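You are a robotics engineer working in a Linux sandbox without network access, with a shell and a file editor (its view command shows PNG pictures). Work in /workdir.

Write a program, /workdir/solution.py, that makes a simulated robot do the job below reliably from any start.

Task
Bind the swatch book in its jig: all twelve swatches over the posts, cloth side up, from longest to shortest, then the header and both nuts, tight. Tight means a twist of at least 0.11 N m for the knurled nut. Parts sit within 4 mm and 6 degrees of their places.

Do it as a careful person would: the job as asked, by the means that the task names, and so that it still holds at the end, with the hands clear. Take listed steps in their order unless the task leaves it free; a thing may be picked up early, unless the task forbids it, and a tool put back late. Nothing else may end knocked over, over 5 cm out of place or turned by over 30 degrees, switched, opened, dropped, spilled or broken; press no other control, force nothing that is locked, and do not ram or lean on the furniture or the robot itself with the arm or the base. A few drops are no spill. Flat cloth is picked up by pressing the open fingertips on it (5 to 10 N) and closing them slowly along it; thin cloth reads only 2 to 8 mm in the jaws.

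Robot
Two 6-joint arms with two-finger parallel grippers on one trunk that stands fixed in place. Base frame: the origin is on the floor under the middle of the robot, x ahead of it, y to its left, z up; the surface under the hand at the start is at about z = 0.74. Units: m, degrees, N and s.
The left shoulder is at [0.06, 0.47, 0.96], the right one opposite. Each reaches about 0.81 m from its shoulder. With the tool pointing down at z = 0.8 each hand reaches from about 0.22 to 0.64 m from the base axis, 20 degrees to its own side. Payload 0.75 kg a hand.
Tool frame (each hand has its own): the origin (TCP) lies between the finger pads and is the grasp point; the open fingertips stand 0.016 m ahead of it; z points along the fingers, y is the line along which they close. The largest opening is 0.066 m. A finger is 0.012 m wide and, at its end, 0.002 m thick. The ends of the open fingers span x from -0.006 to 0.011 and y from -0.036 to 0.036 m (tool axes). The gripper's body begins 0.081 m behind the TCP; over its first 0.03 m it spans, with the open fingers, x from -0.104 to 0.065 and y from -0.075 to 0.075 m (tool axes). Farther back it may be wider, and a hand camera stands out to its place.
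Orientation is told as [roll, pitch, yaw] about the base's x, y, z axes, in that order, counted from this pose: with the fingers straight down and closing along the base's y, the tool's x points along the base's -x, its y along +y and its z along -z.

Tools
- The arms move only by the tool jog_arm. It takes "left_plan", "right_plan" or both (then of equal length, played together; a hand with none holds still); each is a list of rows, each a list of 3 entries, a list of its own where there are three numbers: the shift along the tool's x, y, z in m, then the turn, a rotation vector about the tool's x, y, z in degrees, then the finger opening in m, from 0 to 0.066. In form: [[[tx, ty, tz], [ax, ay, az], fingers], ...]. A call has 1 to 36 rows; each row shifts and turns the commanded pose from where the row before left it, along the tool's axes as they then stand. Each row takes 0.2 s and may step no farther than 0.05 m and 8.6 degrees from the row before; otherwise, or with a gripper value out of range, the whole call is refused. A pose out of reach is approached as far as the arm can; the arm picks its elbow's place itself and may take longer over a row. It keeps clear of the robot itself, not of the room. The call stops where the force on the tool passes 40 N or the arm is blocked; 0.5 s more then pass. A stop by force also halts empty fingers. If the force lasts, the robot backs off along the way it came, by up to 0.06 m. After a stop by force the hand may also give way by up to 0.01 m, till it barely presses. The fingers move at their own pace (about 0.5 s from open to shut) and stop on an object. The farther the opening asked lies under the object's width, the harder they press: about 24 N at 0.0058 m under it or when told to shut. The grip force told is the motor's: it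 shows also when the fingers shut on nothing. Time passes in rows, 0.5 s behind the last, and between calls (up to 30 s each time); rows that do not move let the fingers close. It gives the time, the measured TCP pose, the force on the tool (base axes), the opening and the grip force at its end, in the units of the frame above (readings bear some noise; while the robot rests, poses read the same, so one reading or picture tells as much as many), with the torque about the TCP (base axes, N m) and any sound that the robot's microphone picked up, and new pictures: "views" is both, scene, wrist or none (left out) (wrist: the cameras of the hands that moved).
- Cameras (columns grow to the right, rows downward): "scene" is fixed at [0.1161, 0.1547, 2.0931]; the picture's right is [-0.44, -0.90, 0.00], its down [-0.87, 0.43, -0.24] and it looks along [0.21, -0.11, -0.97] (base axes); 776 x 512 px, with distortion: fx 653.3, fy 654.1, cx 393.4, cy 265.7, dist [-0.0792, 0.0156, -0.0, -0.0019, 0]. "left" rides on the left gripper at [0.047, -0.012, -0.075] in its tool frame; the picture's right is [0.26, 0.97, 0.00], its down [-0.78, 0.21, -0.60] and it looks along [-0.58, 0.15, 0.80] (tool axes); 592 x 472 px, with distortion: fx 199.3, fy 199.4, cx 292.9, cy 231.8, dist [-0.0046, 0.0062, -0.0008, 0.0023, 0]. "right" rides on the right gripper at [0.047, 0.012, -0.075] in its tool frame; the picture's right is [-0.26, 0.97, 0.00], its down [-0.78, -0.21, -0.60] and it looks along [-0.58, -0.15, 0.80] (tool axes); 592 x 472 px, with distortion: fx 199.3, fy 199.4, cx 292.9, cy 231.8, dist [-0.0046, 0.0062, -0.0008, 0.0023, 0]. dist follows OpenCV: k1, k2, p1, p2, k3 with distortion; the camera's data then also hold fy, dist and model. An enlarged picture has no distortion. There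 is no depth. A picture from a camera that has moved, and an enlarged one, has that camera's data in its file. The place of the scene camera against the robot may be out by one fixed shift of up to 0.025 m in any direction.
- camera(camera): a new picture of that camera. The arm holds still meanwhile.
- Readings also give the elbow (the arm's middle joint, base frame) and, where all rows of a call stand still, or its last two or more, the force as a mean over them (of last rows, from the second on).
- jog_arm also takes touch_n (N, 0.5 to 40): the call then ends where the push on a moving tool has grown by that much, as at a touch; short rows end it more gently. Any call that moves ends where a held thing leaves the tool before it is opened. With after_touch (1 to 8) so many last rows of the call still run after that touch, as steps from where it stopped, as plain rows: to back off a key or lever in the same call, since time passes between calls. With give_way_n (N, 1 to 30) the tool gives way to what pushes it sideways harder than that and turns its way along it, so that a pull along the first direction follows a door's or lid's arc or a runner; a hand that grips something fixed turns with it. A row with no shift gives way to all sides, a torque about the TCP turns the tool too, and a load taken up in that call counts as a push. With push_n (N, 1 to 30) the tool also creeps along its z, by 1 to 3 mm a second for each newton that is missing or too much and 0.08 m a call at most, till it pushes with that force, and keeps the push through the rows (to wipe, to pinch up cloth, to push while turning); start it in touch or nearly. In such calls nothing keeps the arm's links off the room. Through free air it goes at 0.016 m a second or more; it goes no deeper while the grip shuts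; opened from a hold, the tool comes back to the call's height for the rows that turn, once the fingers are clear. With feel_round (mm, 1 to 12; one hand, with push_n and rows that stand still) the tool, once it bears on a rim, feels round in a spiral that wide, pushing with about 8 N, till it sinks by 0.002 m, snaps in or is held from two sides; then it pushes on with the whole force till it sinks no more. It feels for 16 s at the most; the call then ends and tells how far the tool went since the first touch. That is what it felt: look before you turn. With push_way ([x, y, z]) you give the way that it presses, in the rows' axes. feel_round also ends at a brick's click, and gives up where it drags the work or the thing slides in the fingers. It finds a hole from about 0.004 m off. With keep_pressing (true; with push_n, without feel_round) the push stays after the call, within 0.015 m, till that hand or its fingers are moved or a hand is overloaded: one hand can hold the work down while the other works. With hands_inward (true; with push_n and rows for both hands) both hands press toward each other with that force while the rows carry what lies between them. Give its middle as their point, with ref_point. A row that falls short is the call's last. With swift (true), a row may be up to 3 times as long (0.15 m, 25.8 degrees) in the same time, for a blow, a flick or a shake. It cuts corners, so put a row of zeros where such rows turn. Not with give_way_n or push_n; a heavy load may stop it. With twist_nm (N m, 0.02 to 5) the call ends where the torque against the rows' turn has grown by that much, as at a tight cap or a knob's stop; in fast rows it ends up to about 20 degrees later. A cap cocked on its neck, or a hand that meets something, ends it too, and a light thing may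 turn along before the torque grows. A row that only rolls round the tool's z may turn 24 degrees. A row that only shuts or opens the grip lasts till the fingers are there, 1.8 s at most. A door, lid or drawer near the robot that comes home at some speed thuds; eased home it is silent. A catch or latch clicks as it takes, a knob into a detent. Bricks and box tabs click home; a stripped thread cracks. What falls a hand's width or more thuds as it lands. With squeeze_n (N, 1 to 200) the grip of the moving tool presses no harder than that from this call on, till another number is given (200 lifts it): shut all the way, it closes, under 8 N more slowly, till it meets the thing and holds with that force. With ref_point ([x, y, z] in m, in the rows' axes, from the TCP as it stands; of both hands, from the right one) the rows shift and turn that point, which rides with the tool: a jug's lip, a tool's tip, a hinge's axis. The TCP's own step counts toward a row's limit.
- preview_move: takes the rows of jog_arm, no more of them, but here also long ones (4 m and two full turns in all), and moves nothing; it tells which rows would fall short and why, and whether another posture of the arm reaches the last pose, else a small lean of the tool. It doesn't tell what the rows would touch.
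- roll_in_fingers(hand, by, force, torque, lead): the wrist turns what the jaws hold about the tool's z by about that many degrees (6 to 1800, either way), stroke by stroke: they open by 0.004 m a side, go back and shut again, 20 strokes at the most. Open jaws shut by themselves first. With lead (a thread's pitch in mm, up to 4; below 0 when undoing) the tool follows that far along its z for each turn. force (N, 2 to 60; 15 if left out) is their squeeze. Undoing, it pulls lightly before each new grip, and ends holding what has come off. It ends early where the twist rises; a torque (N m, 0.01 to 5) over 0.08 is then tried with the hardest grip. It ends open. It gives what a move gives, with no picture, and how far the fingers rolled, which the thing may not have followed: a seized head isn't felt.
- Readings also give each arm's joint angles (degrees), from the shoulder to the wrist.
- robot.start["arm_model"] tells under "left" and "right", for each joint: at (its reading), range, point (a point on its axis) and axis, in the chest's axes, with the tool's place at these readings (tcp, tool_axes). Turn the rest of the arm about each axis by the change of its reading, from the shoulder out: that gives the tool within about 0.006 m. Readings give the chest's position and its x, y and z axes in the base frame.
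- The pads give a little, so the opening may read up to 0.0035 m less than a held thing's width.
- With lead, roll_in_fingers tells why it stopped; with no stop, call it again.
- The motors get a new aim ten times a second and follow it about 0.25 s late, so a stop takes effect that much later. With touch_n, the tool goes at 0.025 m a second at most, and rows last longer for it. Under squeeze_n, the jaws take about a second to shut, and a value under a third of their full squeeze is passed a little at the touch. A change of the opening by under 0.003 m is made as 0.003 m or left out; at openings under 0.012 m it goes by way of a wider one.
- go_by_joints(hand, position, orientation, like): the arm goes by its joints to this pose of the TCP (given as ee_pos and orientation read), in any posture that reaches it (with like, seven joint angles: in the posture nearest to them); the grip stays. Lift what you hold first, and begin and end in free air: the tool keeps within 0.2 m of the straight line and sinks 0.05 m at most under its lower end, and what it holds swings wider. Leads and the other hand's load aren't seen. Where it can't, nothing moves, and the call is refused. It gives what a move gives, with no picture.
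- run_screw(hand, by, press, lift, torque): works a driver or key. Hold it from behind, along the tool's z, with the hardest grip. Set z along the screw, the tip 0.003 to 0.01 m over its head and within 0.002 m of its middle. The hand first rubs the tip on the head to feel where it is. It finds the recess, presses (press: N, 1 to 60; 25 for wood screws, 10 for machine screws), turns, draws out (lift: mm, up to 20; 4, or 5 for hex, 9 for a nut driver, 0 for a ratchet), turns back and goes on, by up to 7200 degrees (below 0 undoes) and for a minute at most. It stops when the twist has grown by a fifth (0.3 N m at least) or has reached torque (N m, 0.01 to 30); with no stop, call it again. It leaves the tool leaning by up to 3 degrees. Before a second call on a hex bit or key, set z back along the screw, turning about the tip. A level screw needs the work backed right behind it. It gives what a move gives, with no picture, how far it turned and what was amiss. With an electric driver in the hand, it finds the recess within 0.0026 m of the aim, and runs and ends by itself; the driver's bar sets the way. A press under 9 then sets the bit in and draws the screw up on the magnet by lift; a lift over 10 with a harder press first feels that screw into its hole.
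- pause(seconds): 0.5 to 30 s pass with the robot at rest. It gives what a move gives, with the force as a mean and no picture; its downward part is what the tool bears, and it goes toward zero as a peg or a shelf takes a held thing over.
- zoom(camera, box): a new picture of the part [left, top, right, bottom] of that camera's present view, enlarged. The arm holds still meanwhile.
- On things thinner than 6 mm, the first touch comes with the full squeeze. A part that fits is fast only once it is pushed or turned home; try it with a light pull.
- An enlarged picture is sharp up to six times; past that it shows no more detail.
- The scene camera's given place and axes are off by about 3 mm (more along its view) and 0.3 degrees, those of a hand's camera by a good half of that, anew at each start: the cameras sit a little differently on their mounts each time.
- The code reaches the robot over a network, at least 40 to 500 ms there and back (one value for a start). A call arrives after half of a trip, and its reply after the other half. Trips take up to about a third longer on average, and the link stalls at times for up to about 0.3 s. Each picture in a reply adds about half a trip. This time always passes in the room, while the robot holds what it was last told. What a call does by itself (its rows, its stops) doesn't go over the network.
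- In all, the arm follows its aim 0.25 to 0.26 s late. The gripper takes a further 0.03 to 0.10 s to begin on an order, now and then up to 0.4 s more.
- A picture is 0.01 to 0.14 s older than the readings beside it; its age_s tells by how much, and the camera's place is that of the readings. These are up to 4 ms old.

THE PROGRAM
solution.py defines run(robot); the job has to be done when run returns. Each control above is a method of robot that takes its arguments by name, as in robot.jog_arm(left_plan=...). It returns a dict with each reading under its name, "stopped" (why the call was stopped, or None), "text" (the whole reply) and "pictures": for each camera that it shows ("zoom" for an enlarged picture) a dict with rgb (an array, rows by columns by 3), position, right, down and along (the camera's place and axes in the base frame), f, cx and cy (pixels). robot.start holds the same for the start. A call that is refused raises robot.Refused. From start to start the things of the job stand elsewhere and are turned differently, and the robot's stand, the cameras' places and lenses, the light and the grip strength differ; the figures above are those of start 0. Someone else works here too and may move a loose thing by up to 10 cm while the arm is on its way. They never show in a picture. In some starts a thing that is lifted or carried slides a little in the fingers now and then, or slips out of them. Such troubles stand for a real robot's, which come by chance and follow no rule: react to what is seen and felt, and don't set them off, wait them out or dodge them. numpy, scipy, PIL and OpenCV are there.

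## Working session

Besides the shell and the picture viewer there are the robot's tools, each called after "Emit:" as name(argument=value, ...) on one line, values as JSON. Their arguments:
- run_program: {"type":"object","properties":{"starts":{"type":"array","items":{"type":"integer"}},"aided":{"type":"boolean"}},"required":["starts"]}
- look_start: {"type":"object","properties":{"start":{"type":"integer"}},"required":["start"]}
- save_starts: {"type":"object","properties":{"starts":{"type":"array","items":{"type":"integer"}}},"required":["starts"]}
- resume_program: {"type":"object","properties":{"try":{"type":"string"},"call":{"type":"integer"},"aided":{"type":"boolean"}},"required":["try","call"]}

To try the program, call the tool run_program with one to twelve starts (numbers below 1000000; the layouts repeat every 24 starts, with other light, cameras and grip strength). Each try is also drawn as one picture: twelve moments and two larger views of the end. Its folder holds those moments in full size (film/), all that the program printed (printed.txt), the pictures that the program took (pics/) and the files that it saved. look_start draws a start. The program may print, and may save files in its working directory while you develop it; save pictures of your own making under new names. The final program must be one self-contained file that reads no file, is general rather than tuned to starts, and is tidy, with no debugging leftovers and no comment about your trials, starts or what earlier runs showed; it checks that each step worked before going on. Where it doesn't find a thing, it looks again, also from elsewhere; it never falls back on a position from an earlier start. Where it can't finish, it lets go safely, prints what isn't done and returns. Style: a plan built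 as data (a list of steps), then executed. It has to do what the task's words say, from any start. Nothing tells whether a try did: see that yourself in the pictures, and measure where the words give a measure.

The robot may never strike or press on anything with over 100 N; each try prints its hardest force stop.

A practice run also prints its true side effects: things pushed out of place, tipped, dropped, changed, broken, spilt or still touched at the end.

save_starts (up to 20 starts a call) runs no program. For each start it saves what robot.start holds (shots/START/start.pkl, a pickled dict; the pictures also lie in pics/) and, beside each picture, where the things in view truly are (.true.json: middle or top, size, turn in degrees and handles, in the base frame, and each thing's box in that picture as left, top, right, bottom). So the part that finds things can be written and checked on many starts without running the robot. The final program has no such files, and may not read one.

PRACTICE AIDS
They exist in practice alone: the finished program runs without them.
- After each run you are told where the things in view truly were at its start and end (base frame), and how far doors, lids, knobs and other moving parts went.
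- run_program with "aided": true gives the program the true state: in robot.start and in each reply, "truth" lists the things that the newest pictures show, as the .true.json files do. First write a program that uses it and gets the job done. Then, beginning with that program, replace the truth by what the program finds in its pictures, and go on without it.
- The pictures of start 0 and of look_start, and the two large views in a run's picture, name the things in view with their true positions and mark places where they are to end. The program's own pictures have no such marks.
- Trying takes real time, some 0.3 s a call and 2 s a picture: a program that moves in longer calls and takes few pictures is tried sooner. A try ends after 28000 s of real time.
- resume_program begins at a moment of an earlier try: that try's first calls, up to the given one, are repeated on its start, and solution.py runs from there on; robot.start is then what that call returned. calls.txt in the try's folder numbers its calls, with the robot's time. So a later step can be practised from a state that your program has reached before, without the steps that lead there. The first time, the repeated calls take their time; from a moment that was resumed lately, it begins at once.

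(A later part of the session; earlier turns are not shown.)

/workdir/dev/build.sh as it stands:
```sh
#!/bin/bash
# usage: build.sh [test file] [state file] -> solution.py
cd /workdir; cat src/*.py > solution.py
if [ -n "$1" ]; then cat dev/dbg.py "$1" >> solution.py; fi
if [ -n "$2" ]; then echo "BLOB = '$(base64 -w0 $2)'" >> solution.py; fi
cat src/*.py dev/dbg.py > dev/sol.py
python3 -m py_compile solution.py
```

```bash
cd /workdir; cat runs/024*/notes.txt | cut -c1-200 | head -120; ls runs/024* runs/025*
```

```text
4 t634 refit [ 1.5 -0.3  0.3] [0.1 0.2 0. ] [1. 1. 1.] [1.   1.   0.75]
6 t636 refit [ 0.6 -0.3 -0.3] [ 0.2 -0.1  0. ] [1. 1. 1.] [1.  1.  0.5]
7 t638    settle 0 [ 0.9 -1.6  1.3] 0.0
8 t639 grip F [-12.3, 6.8, 3.4] T [-0.06 -0.25 -0.03] roll 0.044 w 15.6 23.7
10 t640   nutfit [ 1.1  0.  -1.1] [-0.4 -0.9 -0. ] [0.79 0.3  1.  ] [0.95 0.83 1.  ] [632.1 181.7 785.3] yaw -0.0 tilt [-0.9  0.3]
10 t640 {'centre': [0.64, 0.188, 0.778], 'yaw': -58.0, 'tilt': 0, 'foot_top_z': [0.77, 0.786]}
13 t646   nutfit [ 0.4 -0.2 -0.4] [ 1.5  0.4 -0. ] [0.75 0.35 1.  ] [0.89 0.86 1.  ] [518.9  32.4 862.3] yaw 24.0 tilt [ 0.8 -0.9]
13 t646 hdr [-1.2 -1.9 -1.7] [ 0.  -0.3  0.1] [1. 1.] [0.7083 0.9697]
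13 t646 tip [ 0.4  0.1 -0.2] [-0. -0.  0.] [1. 1. 1.] [0.5   0.9   0.375] [517.1  33.9 833.6] yaw -0.2 tilt [-0.  0.]
13 t646    settle 0 [ 2.1 -1.1  9.4] 0.0
14 t647    settle 1 [ 0.8 -0.1 -0.7] 0.0
15 t648    settle 2 [ 0.7  0.  -1.2] 0.0
16 t649    settle 3 [0.6 0.6 0.9] 0.0
17 t650    settle 4 [0.8 0.6 1.1] 0.0
18 t650   nutfit [-0.3  0.2  0.3] [-1.6  0.   0. ] [0.79 0.35 1.  ] [1.   0.43 0.92] [517.9  34.2 854.7] yaw 24.0 tilt [0.2 0.6]
18 t650 above foot-tip [0.7 0.2 5.1] hand [0.8 0.6 4.1] F [13.0, -15.3, -2.1] T [0.14 0.19 0.14] roll -0.049 w 15.6
18 t650      {'centre': [0.526, 0.039, 0.847], 'yaw': -34.0, 'tilt': 1, 'foot_top_z': [0.839, 0.855]}
20 t652   nutfit [-0.3  0.2  0.3] [-0.9 -0.2 -0. ] [0.79 0.35 1.  ] [0.95 1.   1.  ] [518.3  34.5 848.4] yaw 24.1 tilt [-0.  -0.1]
20 t652 low-2 foot-tip [ 1.2  0.7 -1.2] hand [ 1.5  0.8 -1.6] F [1.6, -1.7, 2.9] T [0.11 0.17 0.13] roll -0.054 w 15.6
20 t652      {'centre': [0.527, 0.04, 0.841], 'yaw': -34.0, 'tilt': 1, 'foot_top_z': [0.833, 0.849]}
22 t654   nutfit [-0.2  0.2  0.2] [-1.1 -0.  -0. ] [0.79 0.35 1.  ] [0.95 1.   1.  ] [518.4  34.5 847.8] yaw 24.1 tilt [0.1 0.1]
22 t654 low-6 foot-tip [ 1.3  0.7 -1.8] hand [ 1.6  1.  -2.3] F [-9.5, 11.0, 5.9] T [0.11 0.09 0.07] roll -0.004 w 15.6
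22 t654      {'centre': [0.527, 0.04, 0.841], 'yaw': -34.0, 'tilt': 1, 'foot_top_z': [0.833, 0.849]}
24 t660   nutfit [-0.4  0.2  0.3] [-0.5 -0.2 -0. ] [0.79 0.35 1.  ] [0.95 1.   1.  ] [517.4  31.9 845.3] yaw -66.0 tilt [-0.3  0.5]
24 t660 turned foot-tip [ 0.3 -2.1 -4.3] hand [ 0.3 -1.8 -4.9] F [-14.0, 9.0, 1.9] T [ 0.08 -0.32  0.09] roll 0.089 w 15.6
24 t660      {'centre': [0.527, 0.04, 0.838], 'yaw': -124.0, 'tilt': 0, 'foot_top_z': [0.83, 0.846]}
26 t661   nutfit [-0.8  0.6  1.6] [-0.2 -0.   0. ] [1. 1. 1.] [1.  0.9 1. ] [517.6  32.1 845.4] yaw -66.0 tilt [-0.3  0.3]
26 t661 open foot-tip [ 0.6 -1.9 -4.3] hand [ 0.1 -1.9 -5.6] F [-11.0, 6.9, 1.5] T [ 0.01 -0.22  0.12] roll 0.011 w 27.6
26 t661      {'centre': [0.527, 0.04, 0.838], 'yaw': -124.0, 'tilt': 0, 'foot_top_z': [0.83, 0.846]}
28 t668   nutfit [0.8 2.9 0.5] [ 0.2 -0.2 -0. ] [1. 1. 1.] [0.96 0.95 1.  ] [518.4  34.9 845.8] yaw 0.0 tilt [-0.2 -0.2]
28 t668      {'centre': [0.527, 0.04, 0.838], 'yaw': -124.0, 'tilt': 0, 'foot_top_z': [0.83, 0.846]}
28 t668    settle 0 [ 0.8 -2.3  1.1] 0.1
29 t669    settle 1 [-1.3 -2.   0.4] 0.1
30 t670    settle 2 [-1.2 -0.8 -0.2] 0.0
31 t671 0 grip F [8.0, -11.0, -0.3] T [0.14 0.22 0.12] roll -0.032 w 16.1
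32 t677 0 turn [-1.  -0.6 -0.1] lag 0.0 F [-13.1, 8.4, 0.4] T [-0.06 -0.3   0.06] roll 0.096 w 16.1
33 t678 STROKE 0 ['roll 0.096'] roll 0.066 {'centre': [0.528, 0.04, 0.838], 'yaw': 146.0, 'tilt': 0, 'foot_top_z': [0.83, 0.846]}
34 t684    settle 0 [1.2 0.6 0.7] 0.1
35 t685 1 grip F [-10.2, 12.9, -0.1] T [-0.17 -0.16 -0.08] roll -0.019 w 15.6
36 t691 1 turn [-2.1 -1.6  0.6] lag -0.0 F [-14.1, 9.2, 2.0] T [ 0.04 -0.28  0.09] roll 0.063 w 15.6
37 t692 STROKE 1 ['roll 0.063'] roll 0.051 {'centre': [0.527, 0.041, 0.838], 'yaw': 55.0, 'tilt': 0, 'foot_top_z': [0.83, 0.846]}
38 t698    settle 0 [-0.3  0.9 -0.5] 0.1
39 t699 2 grip F [3.8, -3.8, 1.8] T [0.26 0.19 0.16] roll -0.004 w 16.1
40 t705 2 turn [-1.7 -1.4 -0.4] lag -0.0 F [-13.4, 9.2, 0.6] T [-0.08 -0.29  0.12] roll 0.039 w 16.1
41 t706 STROKE 2 ['roll 0.039'] roll 0.028 {'centre': [0.527, 0.041, 0.837], 'yaw': -35.0, 'tilt': 0, 'foot_top_z': [0.829, 0.845]}
42 t711    settle 0 [-0.2  0.5 -0.3] 0.0
43 t713 3 grip F [-2.7, 2.8, 1.8] T [0.17 0.22 0.1 ] roll 0.002 w 15.6
44 t718 3 turn [-2.  -1.2  0.4] lag 0.2 F [-14.3, 8.2, -0.8] T [-0.31 -0.21  0.14] roll -0.024 w 15.6
45 t720 STROKE 3 ['roll -0.024'] roll 0.028 {'centre': [0.527, 0.041, 0.837], 'yaw': -125.0, 'tilt': 0, 'foot_top_z': [0.829, 0.845]}
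47 t725   nutfit [-0.5  0.7  0.2] [ 0.1 -0.1  0. ] [1. 1. 1.] [1.   0.95 0.75] [517.9  35.6 845. ] yaw 0.0 tilt [-0.1 -0.1]
47 t725      {'centre': [0.527, 0.041, 0.837], 'yaw': -125.0, 'tilt': 0, 'foot_top_z': [0.829, 0.845]}
47 t725    settle 0 [ 0.1 -0.3 -0. ] 0.0
48 t727 4 grip F [-2.9, 3.3, 1.1] T [0.09 0.18 0.07] roll -0.013 w 16.1
49 t733 4 turn [-1.5 -1.2  0.4] lag -0.1 F [-12.6, 8.6, 0.5] T [-0.09 -0.3   0.1 ] roll 0.062 w 16.1
50 t734 STROKE 4 ['roll 0.062'] roll 0.068 {'centre': [0.527, 0.041, 0.837], 'yaw': 145.0, 'tilt': 0, 'foot_top_z': [0.829, 0.845]}
51 t739    settle 0 [-0.7  0.4  1.2] 0.0
52 t740 5 grip F [-11.2, 14.2, 1.0] T [-0.09 -0.23 -0.12] roll 0.055 w 15.6
53 t746 5 turn [-1.4 -1.1  1. ] lag 0.0 F [-15.2, 8.7, 2.0] T [-0.01 -0.28  0.08] roll 0.071 w 15.6
54 t747 STROKE 5 ['roll 0.071'] roll -0.002 {'centre': [0.527, 0.041, 0.837], 'yaw': 55.0, 'tilt': 0, 'foot_top_z': [0.829, 0.845]}
55 t753    settle 0 [-0.7  1.3 -0.6] 0.1
56 t754    settle 1 [-0.7 -2.   1.1] 0.1
57 t755    settle 2 [-0.1 -0.3  0.9] 0.0
58 t756 6 grip F [-9.9, 11.9, 1.8] T [-0.23 -0.14 -0.14] roll 0.004 w 16.1
59 t762 6 turn [-1.2 -1.  -0.7] lag -0.1 F [-14.9, 9.3, 0.7] T [-0.05 -0.31  0.09] roll 0.074 w 16.1
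60 t763 STROKE 6 ['roll 0.074'] roll 0.000 {'centre': [0.528, 0.041, 0.836], 'yaw': -36.0, 'tilt': 0, 'foot_top_z': [0.828, 0.844]}
61 t769    settle 0 [-0.5  0.3  0.5] 0.1
62 t770 7 grip F [-2.0, 2.9, 1.4] T [0.14 0.13 0.03] roll 0.046 w 15.6
63 t776 7 turn [-0.4 -0.6  0. ] lag -0.1 F [-12.7, 7.4, 0.6] T [ 0.01 -0.3   0.1 ] roll 0.064 w 15.6
64 t777 STROKE 7 ['roll 0.064'] roll -0.001 {'centre': [0.528, 0.04, 0.836], 'yaw': -125.0, 'tilt': 0, 'foot_top_z': [0.828, 0.844]}
66 t782   nutfit [-0.7 -0.8  0.5] [0.1 0.5 0. ] [1. 1. 1.] [1.   1.   0.25] [517.3  34.8 844.5] yaw -0.0 tilt [ 0.5 -0.1]
66 t782      {'centre': [0.528, 0.04, 0.836], 'yaw': -125.0, 'tilt': 0, 'foot_top_z': [0.828, 0.844]}
66 t782    settle 0 [ 0.2  0.9 -1.1] 0.0
67 t784 8 grip F [-9.1, 10.8, 0.8] T [-0.02 -0.04 -0.03] roll 0.015 w 16.1
68 t790 8 turn [ 0.1  0.3 -1.2] lag 0.1 F [-11.5, 7.4, 0.3] T [-0.01 -0.16  0.05] roll 0.035 w 16.1
69 t791 STROKE 8 ['roll 0.035'] roll 0.030 {'centre': [0.528, 0.04, 0.836], 'yaw': 145.0, 'tilt': 0, 'foot_top_z': [0.828, 0.844]}
70 t797    settle 0 [0.7 0.9 1.1] 0.0
71 t798 9 grip F [-6.2, 7.4, 1.8] T [0.12 0.13 0.06] roll 0.011 w 15.6
72 t804 9 turn [ 0.5 -0.9  1.3] lag 0.1 F [-13.9, 8.7, 1.1] T [ 0.07 -0.29  0.09] roll 0.070 w 15.6
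73 t805 STROKE 9 ['roll 0.070'] roll -0.030 {'centre': [0.528, 0.04, 0.836], 'yaw': 55.0, 'tilt': 0, 'foot_top_z': [0.828, 0.844]}
74 t810    settle 0 [-0.1  0.5 -0.3] 0.0
75 t812 10 grip F [-2.7, 3.3, 1.8] T [0.11 0.16 0.06] roll 0.006 w 16.1
76 t817 10 turn [ 0.6  0.5 -0.2] lag -0.1 F [-14.0, 7.3, 0.8] T [-0.05 -0.29  0.05] roll 0.101 w 16.1
77 t819 STROKE 10 ['roll 0.101'] roll 0.017 {'centre': [0.529, 0.041, 0.835], 'yaw': -35.0, 'tilt': 0, 'foot_top_z': [0.827, 0.843]}
78 t824    settle 0 [ 0.  -0.4  0.4] 0.0
79 t826 11 grip F [-1.9, 2.9, 1.8] T [0.07 0.14 0.08] roll -0.032 w 15.6
80 t831 11 turn [ 0.2 -0.4  0.5] lag 0.3 F [-13.6, 8.7, 0.9] T [-0.02 -0.29  0.1 ] roll 0.058 w 15.6
81 t833 STROKE 11 ['roll 0.058'] roll 0.042 {'centre': [0.528, 0.039, 0.835], 'yaw': -125.0, 'tilt': 0, 'foot_top_z': [0.827, 0.843]}
83 t838   nutfit [ 0.7 -0.9 -0.2] [ 0.2  0.2 -0. ] [1. 1. 1.] [1.   0.95 0.33] [517.9  33.9 843.3] yaw -0.0 tilt [ 0.2 -0.2]
83 t838      {'centre': [0.528, 0.039, 0.835], 'yaw': -125.0, 'tilt': 0, 'foot_top_z': [0.827, 0.843]}
83 t838    settle 0 [0.2 1.3 0.3] 0.0
84 t840 12 grip F [-3.8, 3.2, 1.1] T [0.11 0.12 0.09] roll -0.020 w 16.1
85 t846 12 turn [0.1 0.1 0.5] lag 0.4 F [-12.8, 7.1, 0.6] T [-0.07 -0.24  0.09] roll 0.039 w 16.1
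86 t847 STROKE 12 ['roll 0.039'] roll 0.059 {'centre': [0.529, 0.04, 0.835], 'yaw': 144.0, 'tilt': 0, 'foot_top_z': [0.827, 0.843]}
87 t853    settle 0 [-0.3 -0.2  0.5] 0.1
88 t854 13 grip F [-2.1, 2.8, 1.2] T [0.17 0.19 0.13] roll -0.025 w 15.6
89 t860 13 turn [0.2 0.4 0.8] lag 0.1 F [-14.6, 8.6, 0.7] T [ 0.   -0.35  0.11] roll 0.079 w 15.6
90 t861 STROKE 13 ['roll 0.079'] roll 0.009 {'centre': [0.529, 0.039, 0.835], 'yaw': 55.0, 'tilt': 0, 'foot_top_z': [0.827, 0.843]}
91 t866    settle 0 [ 0.2  0.3 -0.2] 0.0
92 t868 14 grip F [-3.1, 3.0, 2.1] T [0.07 0.14 0.08] roll -0.031 w 16.1
93 t873 14 turn [0.4 0.7 0.2] lag 0.0 F [-13.6, 7.6, 0.6] T [-0.05 -0.33  0.13] roll 0.050 w 16.1
94 t874 STROKE 14 ['roll 0.050'] roll 0.025 {'centre': [0.529, 0.04, 0.834], 'yaw': -35.0, 'tilt': 0, 'foot_top_z': [0.826, 0.842]}
95 t880    settle 0 [-0.1 -0.6  0.9] 0.1
96 t881 15 grip F [0.9, -1.8, 3.3] T [0.12 0.27 0.13] roll -0.049 w 15.6
97 t887 15 turn [0.4 0.4 0.8] lag 0.1 F [-14.8, 9.4, 1.0] T [ 0.03 -0.35  0.07] roll 0.115 w 15.6
98 t888 STROKE 15 ['roll 0.115'] roll 0.041 {'centre': [0.529, 0.04, 0.834], 'yaw': -125.0, 'tilt': 0, 'foot_top_z': [0.826, 0.842]}
100 t894   nutfit [0.2 0.4 0.5] [0.  0.7 0. ] [1. 1. 1.] [1.   1.   0.08] [518.1  34.3 842.8] yaw -0.0 tilt [ 0.7 -0. ]
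100 t894      {'centre': [0.529, 0.04, 0.834], 'yaw': -125.0, 'tilt': 0, 'foot_top_z': [0.826, 0.842]}
100 t894    settle 0 [-0.6 -0.6 -0.2] 0.0
101 t895 16 grip F [0.8, -1.5, 3.0] T [0.24 0.27 0.15] roll -0.005 w 16.1
102 t901 16 turn [ 0.3  0.8 -0.1] lag -0.0 F [-14.2, 8.4, 1.1] T [-0.02 -0.3   0.07] roll 0.088 w 16.1
103 t902 STROKE 16 ['roll 0.088'] roll 0.018 {'centre': [0.529, 0.04, 0.834], 'yaw': 144.0, 'tilt': 0, 'foot_top_z': [0.826, 0.842]}
104 t908    settle 0 [ 0.1  1.  -1.1] 0.1
105 t909 17 grip F [1.7, -2.9, 2.9] T [0.25 0.26 0.13] roll 0.018 w 15.6
106 t915 17 turn [-0.3  0.4 -0.7] lag -0.3 F [-9.5, 6.1, 0.4] T [ 0.08 -0.05  0.  ] roll 0.026 w 15.6
107 t916 STROKE 17 ['roll 0.026'] roll -0.017 {'centre': [0.529, 0.04, 0.834], 'yaw': 54.0, 'tilt': 0, 'foot_top_z': [0.826, 0.842]}
108 t921    settle 0 [ 0.3  1.4 -0.4] 0.0
109 t922 18 grip F [-10.3, 13.0, 1.0] T [-0.1  -0.21 -0.09] roll 0.024 w 16.1
110 t924 18 turn [-1.7  1.6  0.3] lag 0.1 F [9.1, -10.6, -5.0] T [ 0.05 -0.08  0.  ] roll 0.038 w 16.1
111 t926 18 turn [-2.1  1.6  0.8] lag -0.0 F [8.1, -7.7, -6.0] T [-0.19 -0.19  0.01] roll -0.014 w 16.1
112 t928 18 turn [ 0.5  0.7 -0.2] lag -0.2 F [-12.3, 8.9, 1.5] T [-0.02 -0.32  0.06] roll 0.087 w 16.1
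runs/024_start0:
calls.txt
film
film.png
fits.pkl
log.pkl
more.pkl
notes.txt
pics
printed.txt
solution.py

runs/025_start0:
calls.txt
film
film.png
fits.pkl
log.pkl
more.pkl
notes.txt
pics
printed.txt
solution.py
```

```bash
cd /workdir; dev/build.sh; (cd dev && python3 synth.py > /tmp/synth.txt 2>&1 &) ; cat runs/024*/notes.txt | cut -c1-170 | sed -n 120,175p; grep -E "BACK|STOP|free" runs/025*/notes.txt | cut -c1-220 | tail -42
```

```text
112 t928 18 turn [ 0.5  0.7 -0.2] lag -0.2 F [-12.3, 8.9, 1.5] T [-0.02 -0.32  0.06] roll 0.087 w 16.1
113 t930 18 turn [ 0.1  0.9 -0.4] lag -0.2 F [-13.6, 10.1, 0.1] T [-0.09 -0.36  0.07] roll 0.115 w 16.1
114 t932 STROKE 18 ['roll 0.038', 'roll -0.014', 'roll 0.087', 'roll 0.115'] roll -0.016 {'centre': [0.529, 0.041, 0.833], 'yaw': -36.0, 'tilt': 0, 'foot_top_z': [0.825, 
115 t937    settle 0 [-0.3  0.3  0.8] 0.0
116 t938 19 grip F [-7.2, 9.1, 0.4] T [-0.22  0.05 -0.09] roll -0.032 w 15.6
117 t941 19 turn [-1.5  1.3  1.2] lag 0.1 F [12.1, -14.8, -5.4] T [0.13 0.2  0.05] roll -0.017 w 15.6
118 t943 19 turn [-2.2  1.8  1.5] lag 0.1 F [14.0, -13.3, -5.5] T [0.21 0.14 0.01] roll 0.022 w 15.6
119 t945 19 turn [-0.1 -0.4  0.8] lag -0.3 F [-11.7, 8.3, 2.3] T [-0.01 -0.33  0.07] roll 0.086 w 15.6
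120 t947 19 turn [ 0.  -0.3  0.9] lag -0.4 F [-13.3, 9.2, 0.6] T [ 0.   -0.35  0.09] roll 0.096 w 15.6
121 t948 STROKE 19 ['roll -0.017', 'roll 0.022', 'roll 0.086', 'roll 0.096'] roll 0.060 {'centre': [0.529, 0.039, 0.833], 'yaw': -126.0, 'tilt': 0, 'foot_top_z': [0.825, 
123 t954   nutfit [ 0.1 -0.3 -0.2] [0.1 0.6 0. ] [1. 1. 1.] [0.96 1.   0.83] [518.2  34.  841.6] yaw -0.0 tilt [ 0.6 -0.1]
123 t954      {'centre': [0.529, 0.039, 0.833], 'yaw': -126.0, 'tilt': 0, 'foot_top_z': [0.825, 0.841]}
123 t954    settle 0 [-0.5 -0.2  0.2] 0.0
124 t955 20 grip F [-10.1, 13.2, -1.1] T [-0.14 -0.21 -0.14] roll 0.047 w 16.1
125 t957 20 turn [-1.6  2.   0.8] lag 0.2 F [10.2, -10.4, -5.7] T [-0.01 -0.1  -0.01] roll 0.022 w 16.1
126 t959 20 turn [-2.   2.1  1.3] lag -0.0 F [13.3, -12.7, -5.2] T [0.21 0.08 0.  ] roll 0.051 w 16.1
127 t961 20 turn [0.2 0.4 0.5] lag -0.1 F [-12.4, 9.4, 1.9] T [-0.03 -0.27  0.03] roll 0.089 w 16.1
128 t963 20 turn [-0.2  0.4  0.3] lag -0.1 F [-13.8, 9.1, 0.6] T [-0.01 -0.31  0.09] roll 0.075 w 16.1
129 t964 STROKE 20 ['roll 0.022', 'roll 0.051', 'roll 0.089', 'roll 0.075'] roll 0.063 {'centre': [0.529, 0.04, 0.833], 'yaw': 144.0, 'tilt': 0, 'foot_top_z': [0.825, 0.8
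131 t970   nutfit [ 0.2  0.3 -0.3] [0.4 0.4 0. ] [1. 1. 1.] [1.   0.9  0.75] [518.4  34.3 841.1] yaw -0.0 tilt [ 0.4 -0.4]
131 t970      {'centre': [0.529, 0.04, 0.833], 'yaw': 144.0, 'tilt': 0, 'foot_top_z': [0.825, 0.841]}
131 t970    settle 0 [0.5 0.3 1. ] 0.1
132 t972 21 grip F [1.4, -2.0, 3.1] T [0.26 0.26 0.17] roll -0.011 w 15.6
133 t974 21 turn [-1.3  1.1  1.3] lag -0.2 F [11.5, -14.3, -4.9] T [ 0.19 -0.03  0.06] roll 0.043 w 15.6
134 t976 21 turn [-2.1  1.1  2. ] lag 0.3 F [6.4, -6.2, -6.2] T [-0.22 -0.26  0.  ] roll 0.005 w 15.6
135 t978 21 turn [ 0.1 -0.6  1.2] lag -0.3 F [-12.3, 8.6, 1.3] T [-0.01 -0.33  0.09] roll 0.070 w 15.6
136 t980 21 turn [-0.4 -0.6  1.2] lag -0.0 F [-13.2, 8.6, 1.5] T [-0.01 -0.3   0.09] roll 0.072 w 15.6
137 t981 STROKE 21 ['roll 0.043', 'roll 0.005', 'roll 0.070', 'roll 0.072'] roll 0.044 {'centre': [0.529, 0.04, 0.833], 'yaw': 54.0, 'tilt': 0, 'foot_top_z': [0.825, 0.84
139 t987   nutfit [0.3 0.1 0.2] [0.4 0.4 0. ] [1. 1. 1.] [1.   0.9  0.83] [518.7  34.4 841. ] yaw -0.0 tilt [ 0.4 -0.4]
139 t987      {'centre': [0.529, 0.04, 0.833], 'yaw': 54.0, 'tilt': 0, 'foot_top_z': [0.825, 0.841]}
139 t987    settle 0 [-0.3  0.2  0.3] 0.1
140 t988 22 grip F [-2.0, 1.3, 1.6] T [0.2  0.19 0.18] roll -0.052 w 16.1
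141 t990 22 turn [-2.2  1.3  1.5] lag -0.1 F [12.4, -14.4, -6.0] T [0.2  0.02 0.08] roll 0.021 w 16.1
142 t992 22 turn [-2.2  1.3  0.9] lag 0.0 F [11.3, -12.2, -5.4] T [0.2  0.08 0.03] roll 0.021 w 16.1
143 t994 22 turn [ 0.  -0.5  0.5] lag 0.1 F [-12.2, 9.0, 2.0] T [-0.03 -0.29  0.07] roll 0.064 w 16.1
144 t996 22 turn [-0.5 -0.7  0.3] lag 0.6 F [-15.0, 8.9, 1.3] T [-0.05 -0.22  0.2 ] roll -0.064 w 16.1
145 t998 STROKE 22 ['roll 0.021', 'roll 0.021', 'roll 0.064', 'roll -0.064'] roll -0.033 {'centre': [0.529, 0.04, 0.832], 'yaw': -34.0, 'tilt': 0, 'foot_top_z': [0.824, 0
147 t1003   nutfit [-0.1 -0.2 -0.2] [0.3 0.4 0. ] [1. 1. 1.] [0.96 1.   0.58] [518.6  34.2 840.6] yaw -0.0 tilt [ 0.4 -0.3]
147 t1003      {'centre': [0.529, 0.04, 0.832], 'yaw': -34.0, 'tilt': 0, 'foot_top_z': [0.824, 0.84]}
147 t1003    settle 0 [-0.2  0.5  0. ] 0.0
148 t1005 23 grip F [-2.0, 2.3, 1.6] T [0.21 0.19 0.14] roll -0.012 w 15.6
149 t1007 23 turn [-1.6  2.6  2.1] lag 1.5 F [12.4, -14.8, -5.2] T [0.15 0.05 0.28] roll -0.180 w 15.8
150 t1009 23 turn [-2.8  1.8  1.5] lag 0.4 F [10.7, -11.4, -5.9] T [0.19 0.12 0.1 ] roll -0.056 w 16.0
151 t1011 23 turn [-0.3 -0.7  1. ] lag 0.7 F [-11.6, 7.3, 1.7] T [-0.07 -0.26  0.27] roll -0.128 w 15.8
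152 t1013 23 turn [-0.5 -0.1  0.9] lag 0.0 F [-12.9, 7.4, 1.1] T [-0.04 -0.25  0.09] roll 0.046 w 15.8
153 t1014 STROKE 23 ['roll -0.180', 'roll -0.056', 'roll -0.128', 'roll 0.046'] roll 0.057 {'centre': [0.529, 0.039, 0.832], 'yaw': -57.0, 'tilt': 0, 'foot_top_z': [0.824
155 t1020   nutfit [-0.4 -0.5  0.3] [ 0.1  0.4 -0. ] [1. 1. 1.] [0.92 1.   0.75] [518.2  33.7 840.6] yaw -0.0 tilt [ 0.4 -0.1]
155 t1020      {'centre': [0.529, 0.039, 0.832], 'yaw': -57.0, 'tilt': 0, 'foot_top_z': [0.824, 0.84]}
155 t1020    settle 0 [ 0.5  2.  -0.5] 0.1
156 t1021    settle 1 [ 0.4 -1.7  0.5] 0.1
157 t1022    settle 2 [1.5 1.1 1.3] 0.1
158 t1024 24 grip F [3.1, -4.6, 0.1] T [ 0.16 -0.06  0.05] roll 0.038 w 16.1
159 t1026 24 turn [-2.9  2.   2. ] lag 0.8 F [13.2, -14.7, -1.4] T [0.21 0.06 0.18] roll -0.067 w 15.8
160 t1028 24 turn [-3.7  2.4  1.9] lag 0.5 F [13.2, -13.6, -0.7] T [0.25 0.12 0.08] roll -0.017 w 16.0
161 t1030 24 turn [0.9 0.1 2.2] lag 0.9 F [-12.9, 8.1, 1.1] T [-0.09 -0.21  0.25] roll -0.138 w 15.8
162 t1032 24 turn [-0.4 -1.6  1.7] lag -0.1 F [-14.0, 7.8, 2.0] T [-0.05 -0.19  0.09] roll 0.017 w 15.8
32 t680 BACK 0 gap [ 1.4 20.8  6.4] [1. 1.] ([0.529, 0.039, 0.838], -122.0, 0)
35 t688   free 0.1 0.045 [-0.6 -1.2  0.5]
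38 t693 BACK 1 gap [ 1.4 20.7  6. ] [1.   0.93] ([0.529, 0.039, 0.838], 116.0, 0)
40 t701   free 0.1 0.044 [-0.5 -1.5  1.1]
43 t706 BACK 2 gap [ 1.2 20.6  5.8] [0.96 0.93] ([0.529, 0.04, 0.837], 0.0, 0)
46 t715   free 0.1 0.011 [-0.8 -1.2  0.8]
49 t720 BACK 3 gap [ 1.4 20.7  5.4] [1.   0.82] ([0.529, 0.04, 0.837], -120.0, 0)
51 t727   free 0.1 0.013 [-0.9 -1.5  1.4]
54 t733 BACK 4 gap [ 1.1 20.6  5.2] [0.92 0.96] ([0.529, 0.041, 0.837], 118.0, 0)
56 t740   free 0.1 0.025 [-0.3 -0.7  1.3]
59 t745 BACK 5 gap [ 1.3 20.6  4.8] [0.96 0.89] ([0.529, 0.04, 0.836], 2.0, 0)
61 t751   free 0.1 0.081 [-0.4 -0.8  0.8]
64 t757 BACK 6 gap [ 1.2 20.5  4.5] [0.96 0.75] ([0.529, 0.04, 0.836], -118.0, 0)
66 t764   free 0.1 0.008 [-0.4 -0.2  0.5]
69 t770 BACK 7 gap [ 1.1 20.8  4.2] [0.92 0.89] ([0.529, 0.041, 0.836], 118.0, 0)
71 t778   free 0.1 0.084 [-0.7 -1.2  0.2]
74 t783 BACK 8 gap [ 0.9 20.7  4. ] [0.96 0.89] ([0.529, 0.041, 0.835], 1.0, 0)
76 t790   free 0.1 0.032 [-0.2 -1.5  0.5]
79 t796 BACK 9 gap [ 0.8 20.3  3.6] [0.96 0.75] ([0.529, 0.04, 0.835], -118.0, 0)
81 t802   free 0.1 0.006 [-0.1 -0.   0.7]
84 t807 BACK 10 gap [ 0.6 20.3  3.4] [0.96 0.82] ([0.529, 0.04, 0.835], 120.0, 0)
86 t814   free 0.1 0.048 [0.8 0.4 0.8]
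89 t819 BACK 11 gap [ 1.  20.4  2. ] [0.92 0.79] ([0.529, 0.04, 0.834], 2.0, 0)
91 t826   free 0.1 0.033 [0.6 0.1 0.5]
94 t831 BACK 12 gap [ 0.4 20.3  2. ] [0.92 0.54] ([0.529, 0.041, 0.834], -117.0, 0)
98 t840   free 0.1 0.047 [ 0.9  1.8 -1.6]
101 t846 BACK 13 gap [ 0.5 20.3  1.6] [0.83 0.75] ([0.529, 0.041, 0.834], 121.0, 0)
103 t853   free 0.1 -0.003 [0.3 0.3 0.8]
106 t859 BACK 14 gap [ 0.3 20.1  1.4] [0.92 0.64] ([0.529, 0.041, 0.833], 3.0, 0)
108 t865   free 0.1 0.04 [ 0.3 -0.2  0.8]
111 t871 BACK 15 gap [ 0.5 20.4  0.9] [1.   0.71] ([0.529, 0.04, 0.833], -116.0, 0)
113 t878   free 0.1 0.059 [-0.1 -0.9  1.4]
116 t884 BACK 16 gap [-0.  19.9  0.8] [0.92 0.79] ([0.529, 0.04, 0.833], 123.0, 0)
118 t890   free 0.1 0.04 [ 0.2 -0.4 -0.2]
121 t896 BACK 17 gap [ 1.  20.5  0. ] [1.   0.89] ([0.529, 0.041, 0.832], 4.0, 0)
123 t901   STOP 0.1 after 48 -0.046 the arm was stopped: stopped in row 8 (left hand): the torque grew by the amount asked; the commanded pose is now the measured one
129 t909 BACK 18 gap [-0.1 19.8  0.7] [0.96 0.86] ([0.528, 0.041, 0.832], -31.0, 0)
132 t918   free 0.15 -0.045 [ 2.2  4.5 -2.3]
```

```bash
cd /workdir; grep -E "STROKE (2[1-9]|3)" runs/024*/notes.txt | cut -c1-190; grep -E " (2[5-9]) turn" runs/024*/notes.txt | cut -c1-150 | head -20; tail -5 runs/025*/notes.txt | cut -c1-200; cat runs/024*/printed.txt | tail; cat /tmp/synth.txt
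```

```text
45 t720 STROKE 3 ['roll -0.024'] roll 0.028 {'centre': [0.527, 0.041, 0.837], 'yaw': -125.0, 'tilt': 0, 'foot_top_z': [0.829, 0.845]}
137 t981 STROKE 21 ['roll 0.043', 'roll 0.005', 'roll 0.070', 'roll 0.072'] roll 0.044 {'centre': [0.529, 0.04, 0.833], 'yaw': 54.0, 'tilt': 0, 'foot_top_z': [0.825, 0.841]}
145 t998 STROKE 22 ['roll 0.021', 'roll 0.021', 'roll 0.064', 'roll -0.064'] roll -0.033 {'centre': [0.529, 0.04, 0.832], 'yaw': -34.0, 'tilt': 0, 'foot_top_z': [0.824, 0.84]}
153 t1014 STROKE 23 ['roll -0.180', 'roll -0.056', 'roll -0.128', 'roll 0.046'] roll 0.057 {'centre': [0.529, 0.039, 0.832], 'yaw': -57.0, 'tilt': 0, 'foot_top_z': [0.824, 0.84]}
163 t1033 STROKE 24 ['roll -0.067', 'roll -0.017', 'roll -0.138', 'roll 0.017'] roll -0.024 {'centre': [0.529, 0.039, 0.832], 'yaw': -58.0, 'tilt': 0, 'foot_top_z': [0.824, 0.84]}
171 t1049 STROKE 25 ['roll -0.056', 'roll -0.031', 'roll -0.184', 'roll 0.008'] roll 0.046 {'centre': [0.529, 0.04, 0.832], 'yaw': -59.0, 'tilt': 0, 'foot_top_z': [0.824, 0.84]}
179 t1066 STROKE 26 ['roll -0.066', 'roll -0.046', 'roll -0.183', 'roll 0.046'] roll -0.056 {'centre': [0.529, 0.039, 0.832], 'yaw': -60.0, 'tilt': 0, 'foot_top_z': [0.824, 0.84]}
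188 t1084 STROKE 27 ['roll -0.000', 'roll -0.068', 'roll -0.185', 'roll -0.046'] roll 0.038 {'centre': [0.529, 0.039, 0.832], 'yaw': -61.0, 'tilt': 0, 'foot_top_z': [0.824, 0.84]}
196 t1101 STROKE 28 ['roll 0.022', 'roll -0.067', 'roll -0.109', 'roll -0.010'] roll 0.047 {'centre': [0.529, 0.039, 0.832], 'yaw': -62.0, 'tilt': 0, 'foot_top_z': [0.824, 0.84]}
204 t1117 STROKE 29 ['roll 0.029', 'roll -0.077', 'roll -0.106', 'roll -0.053'] roll 0.039 {'centre': [0.529, 0.039, 0.832], 'yaw': -63.0, 'tilt': 0, 'foot_top_z': [0.824, 0.84]}
212 t1134 STROKE 30 ['roll 0.044', 'roll -0.069', 'roll -0.117', 'roll -0.003'] roll -0.037 {'centre': [0.529, 0.039, 0.832], 'yaw': -63.0, 'tilt': 0, 'foot_top_z': [0.824, 0.84]}
220 t1151 STROKE 31 ['roll 0.053', 'roll -0.039', 'roll -0.102', 'roll -0.014'] roll 0.063 {'centre': [0.529, 0.039, 0.832], 'yaw': -64.0, 'tilt': 0, 'foot_top_z': [0.824, 0.84]}
228 t1167 STROKE 32 ['roll 0.002', 'roll -0.104', 'roll -0.031', 'roll -0.038'] roll 0.067 {'centre': [0.529, 0.039, 0.832], 'yaw': -65.0, 'tilt': 0, 'foot_top_z': [0.824, 0.84]}
167 t1042 25 turn [-3.6  2.8  0.2] lag 0.6 F [12.2, -14.8, -5.0] T [0.21 0.09 0.16] roll -0.056 w 15.8
168 t1044 25 turn [-4.   2.8  0.3] lag 0.3 F [12.8, -13.6, -4.7] T [0.21 0.14 0.07] roll -0.031 w 16.0
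169 t1046 25 turn [0.6 0.4 0.5] lag 1.0 F [-11.6, 10.2, 2.4] T [-0.13 -0.15  0.26] roll -0.184 w 15.8
170 t1048 25 turn [-0.3  0.5 -0.2] lag 0.0 F [-12.5, 7.4, 1.6] T [-0.02 -0.24  0.13] roll 0.008 w 15.8
175 t1059 26 turn [-3.8  2.3  0.6] lag 0.5 F [11.9, -13.5, -4.7] T [0.19 0.1  0.16] roll -0.066 w 15.8
176 t1061 26 turn [-4.1  2.1  0.9] lag 0.4 F [9.3, -10.7, -5.4] T [0.15 0.07 0.09] roll -0.046 w 16.0
177 t1063 26 turn [0.9 0.7 1.3] lag 1.0 F [-11.7, 7.4, 1.0] T [-0.1  -0.25  0.32] roll -0.183 w 15.8
178 t1065 26 turn [-0.3 -0.2  0.9] lag -0.2 F [-12.8, 7.0, 0.8] T [-0.07 -0.25  0.09] roll 0.046 w 15.8
184 t1077 27 turn [-4.2  2.7  0.2] lag 0.5 F [12.1, -14.1, -4.1] T [0.21 0.07 0.1 ] roll -0.000 w 15.8
185 t1079 27 turn [-4.5  2.2 -0. ] lag 0.6 F [11.2, -11.9, -6.0] T [0.14 0.07 0.11] roll -0.068 w 16.0
186 t1081 27 turn [0.1 0.7 0.3] lag 1.1 F [-11.5, 8.7, 0.9] T [-0.14 -0.21  0.29] roll -0.185 w 15.8
187 t1083 27 turn [-0.8  0.7  0.2] lag 0.5 F [-13.4, 9.2, -0.4] T [-0.16 -0.16  0.14] roll -0.046 w 16.0
192 t1093 28 turn [-4.   2.6  0.9] lag 0.2 F [12.1, -14.3, -4.7] T [0.19 0.09 0.06] roll 0.022 w 15.8
193 t1096 28 turn [-4.3  2.7  0.8] lag 0.5 F [11.7, -13.7, -4.8] T [0.19 0.2  0.08] roll -0.067 w 16.0
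194 t1098 28 turn [-0.4  0.   1. ] lag 0.6 F [-13.7, 9.7, 3.1] T [-0.09 -0.2   0.21] roll -0.109 w 15.8
195 t1100 28 turn [-0.7  0.4  0.8] lag 0.0 F [-13.3, 8.3, 1.2] T [-0.04 -0.26  0.16] roll -0.010 w 16.0
200 t1110 29 turn [-4.7  2.5  0.5] lag 0.3 F [12.4, -14.8, -4.7] T [0.16 0.07 0.04] roll 0.029 w 15.8
201 t1112 29 turn [-4.7  2.5  0. ] lag 0.6 F [12.9, -13.3, -4.2] T [0.19 0.15 0.11] roll -0.077 w 16.0
202 t1114 29 turn [0.4 0.2 0.6] lag 0.7 F [-13.5, 10.1, 2.1] T [-0.1  -0.23  0.22] roll -0.106 w 15.8
203 t1116 29 turn [-0.3  0.  -0.1] lag 0.1 F [-13.6, 7.6, 0.1] T [-0.13 -0.21  0.18] roll -0.053 w 16.0
129 t909 BACK 18 gap [-0.1 19.8  0.7] [0.96 0.86] ([0.528, 0.041, 0.832], -31.0, 0)
129 t909    settle 0 [ 0.5  1.4 -3.2] 0.0
130 t910    settle 1 [ 0.2 -0.5 -1.2] 0.0
132 t918   free 0.15 -0.045 [ 2.2  4.5 -2.3]
135 t924   header [-3.2  2.4 -3.1] [0.1 0.1 0.8] [0.54 0.88] [0.08 0.07]
Traceback (most recent call last):
  File "solution.py", line 483, in move
    self.follow(path, free)
    ~~~~~~~~~~~^^^^^^^^^^^^
  File "solution.py", line 499, in follow
    self.play([self.chain(q)[0] for q in aims])
    ~~~~~~~~~^^^^^^^^^^^^^^^^^^^^^^^^^^^^^^^^^^
  File "solution.py", line 531, in play
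    raise Trouble("the arm was stopped: %s" % (self.reply["stopped"] or "out of reach"))
<run_path>.Trouble: the arm was stopped: stopped in row 3 (left hand): the held thing left the tool; the commanded pose is now the measured one
0 EARLY14:l54[az-17 o65 z-6]>0.67,0.24>l36(5) 17s
1 2> 4> 6> 9> 27s
2 13> 15s
3 0> 2> 4> 6> 8> 9> 13> 27s
4 2> 4> 6> 9> 14> 27s
5  14s
6 EARLY13:l39[az-17 o65 z-7]>0.65,0.24>l24(7) 2> 4> 6> 8> 9> 14:r42[az-5 o24 z-5]>0.30,0.00>l24(15) 28s
7  12s
8 10> 12> 24s
9 EARLY14:l51[az-32 o29 z-6]>0.36,-0.14>l39(7) 0> 2> 4> 6> 8> 9> 24s
10 EARLY13:l48[az23 o24 z-4]>0.68,0.30>l33(16) 12:l0>0.36,0.45>l30(2) 0> 0:l15(2) 2> 4> 6> 8> 9> 14> 32s
11 4> 6> 8> 9> 14> 25s
```

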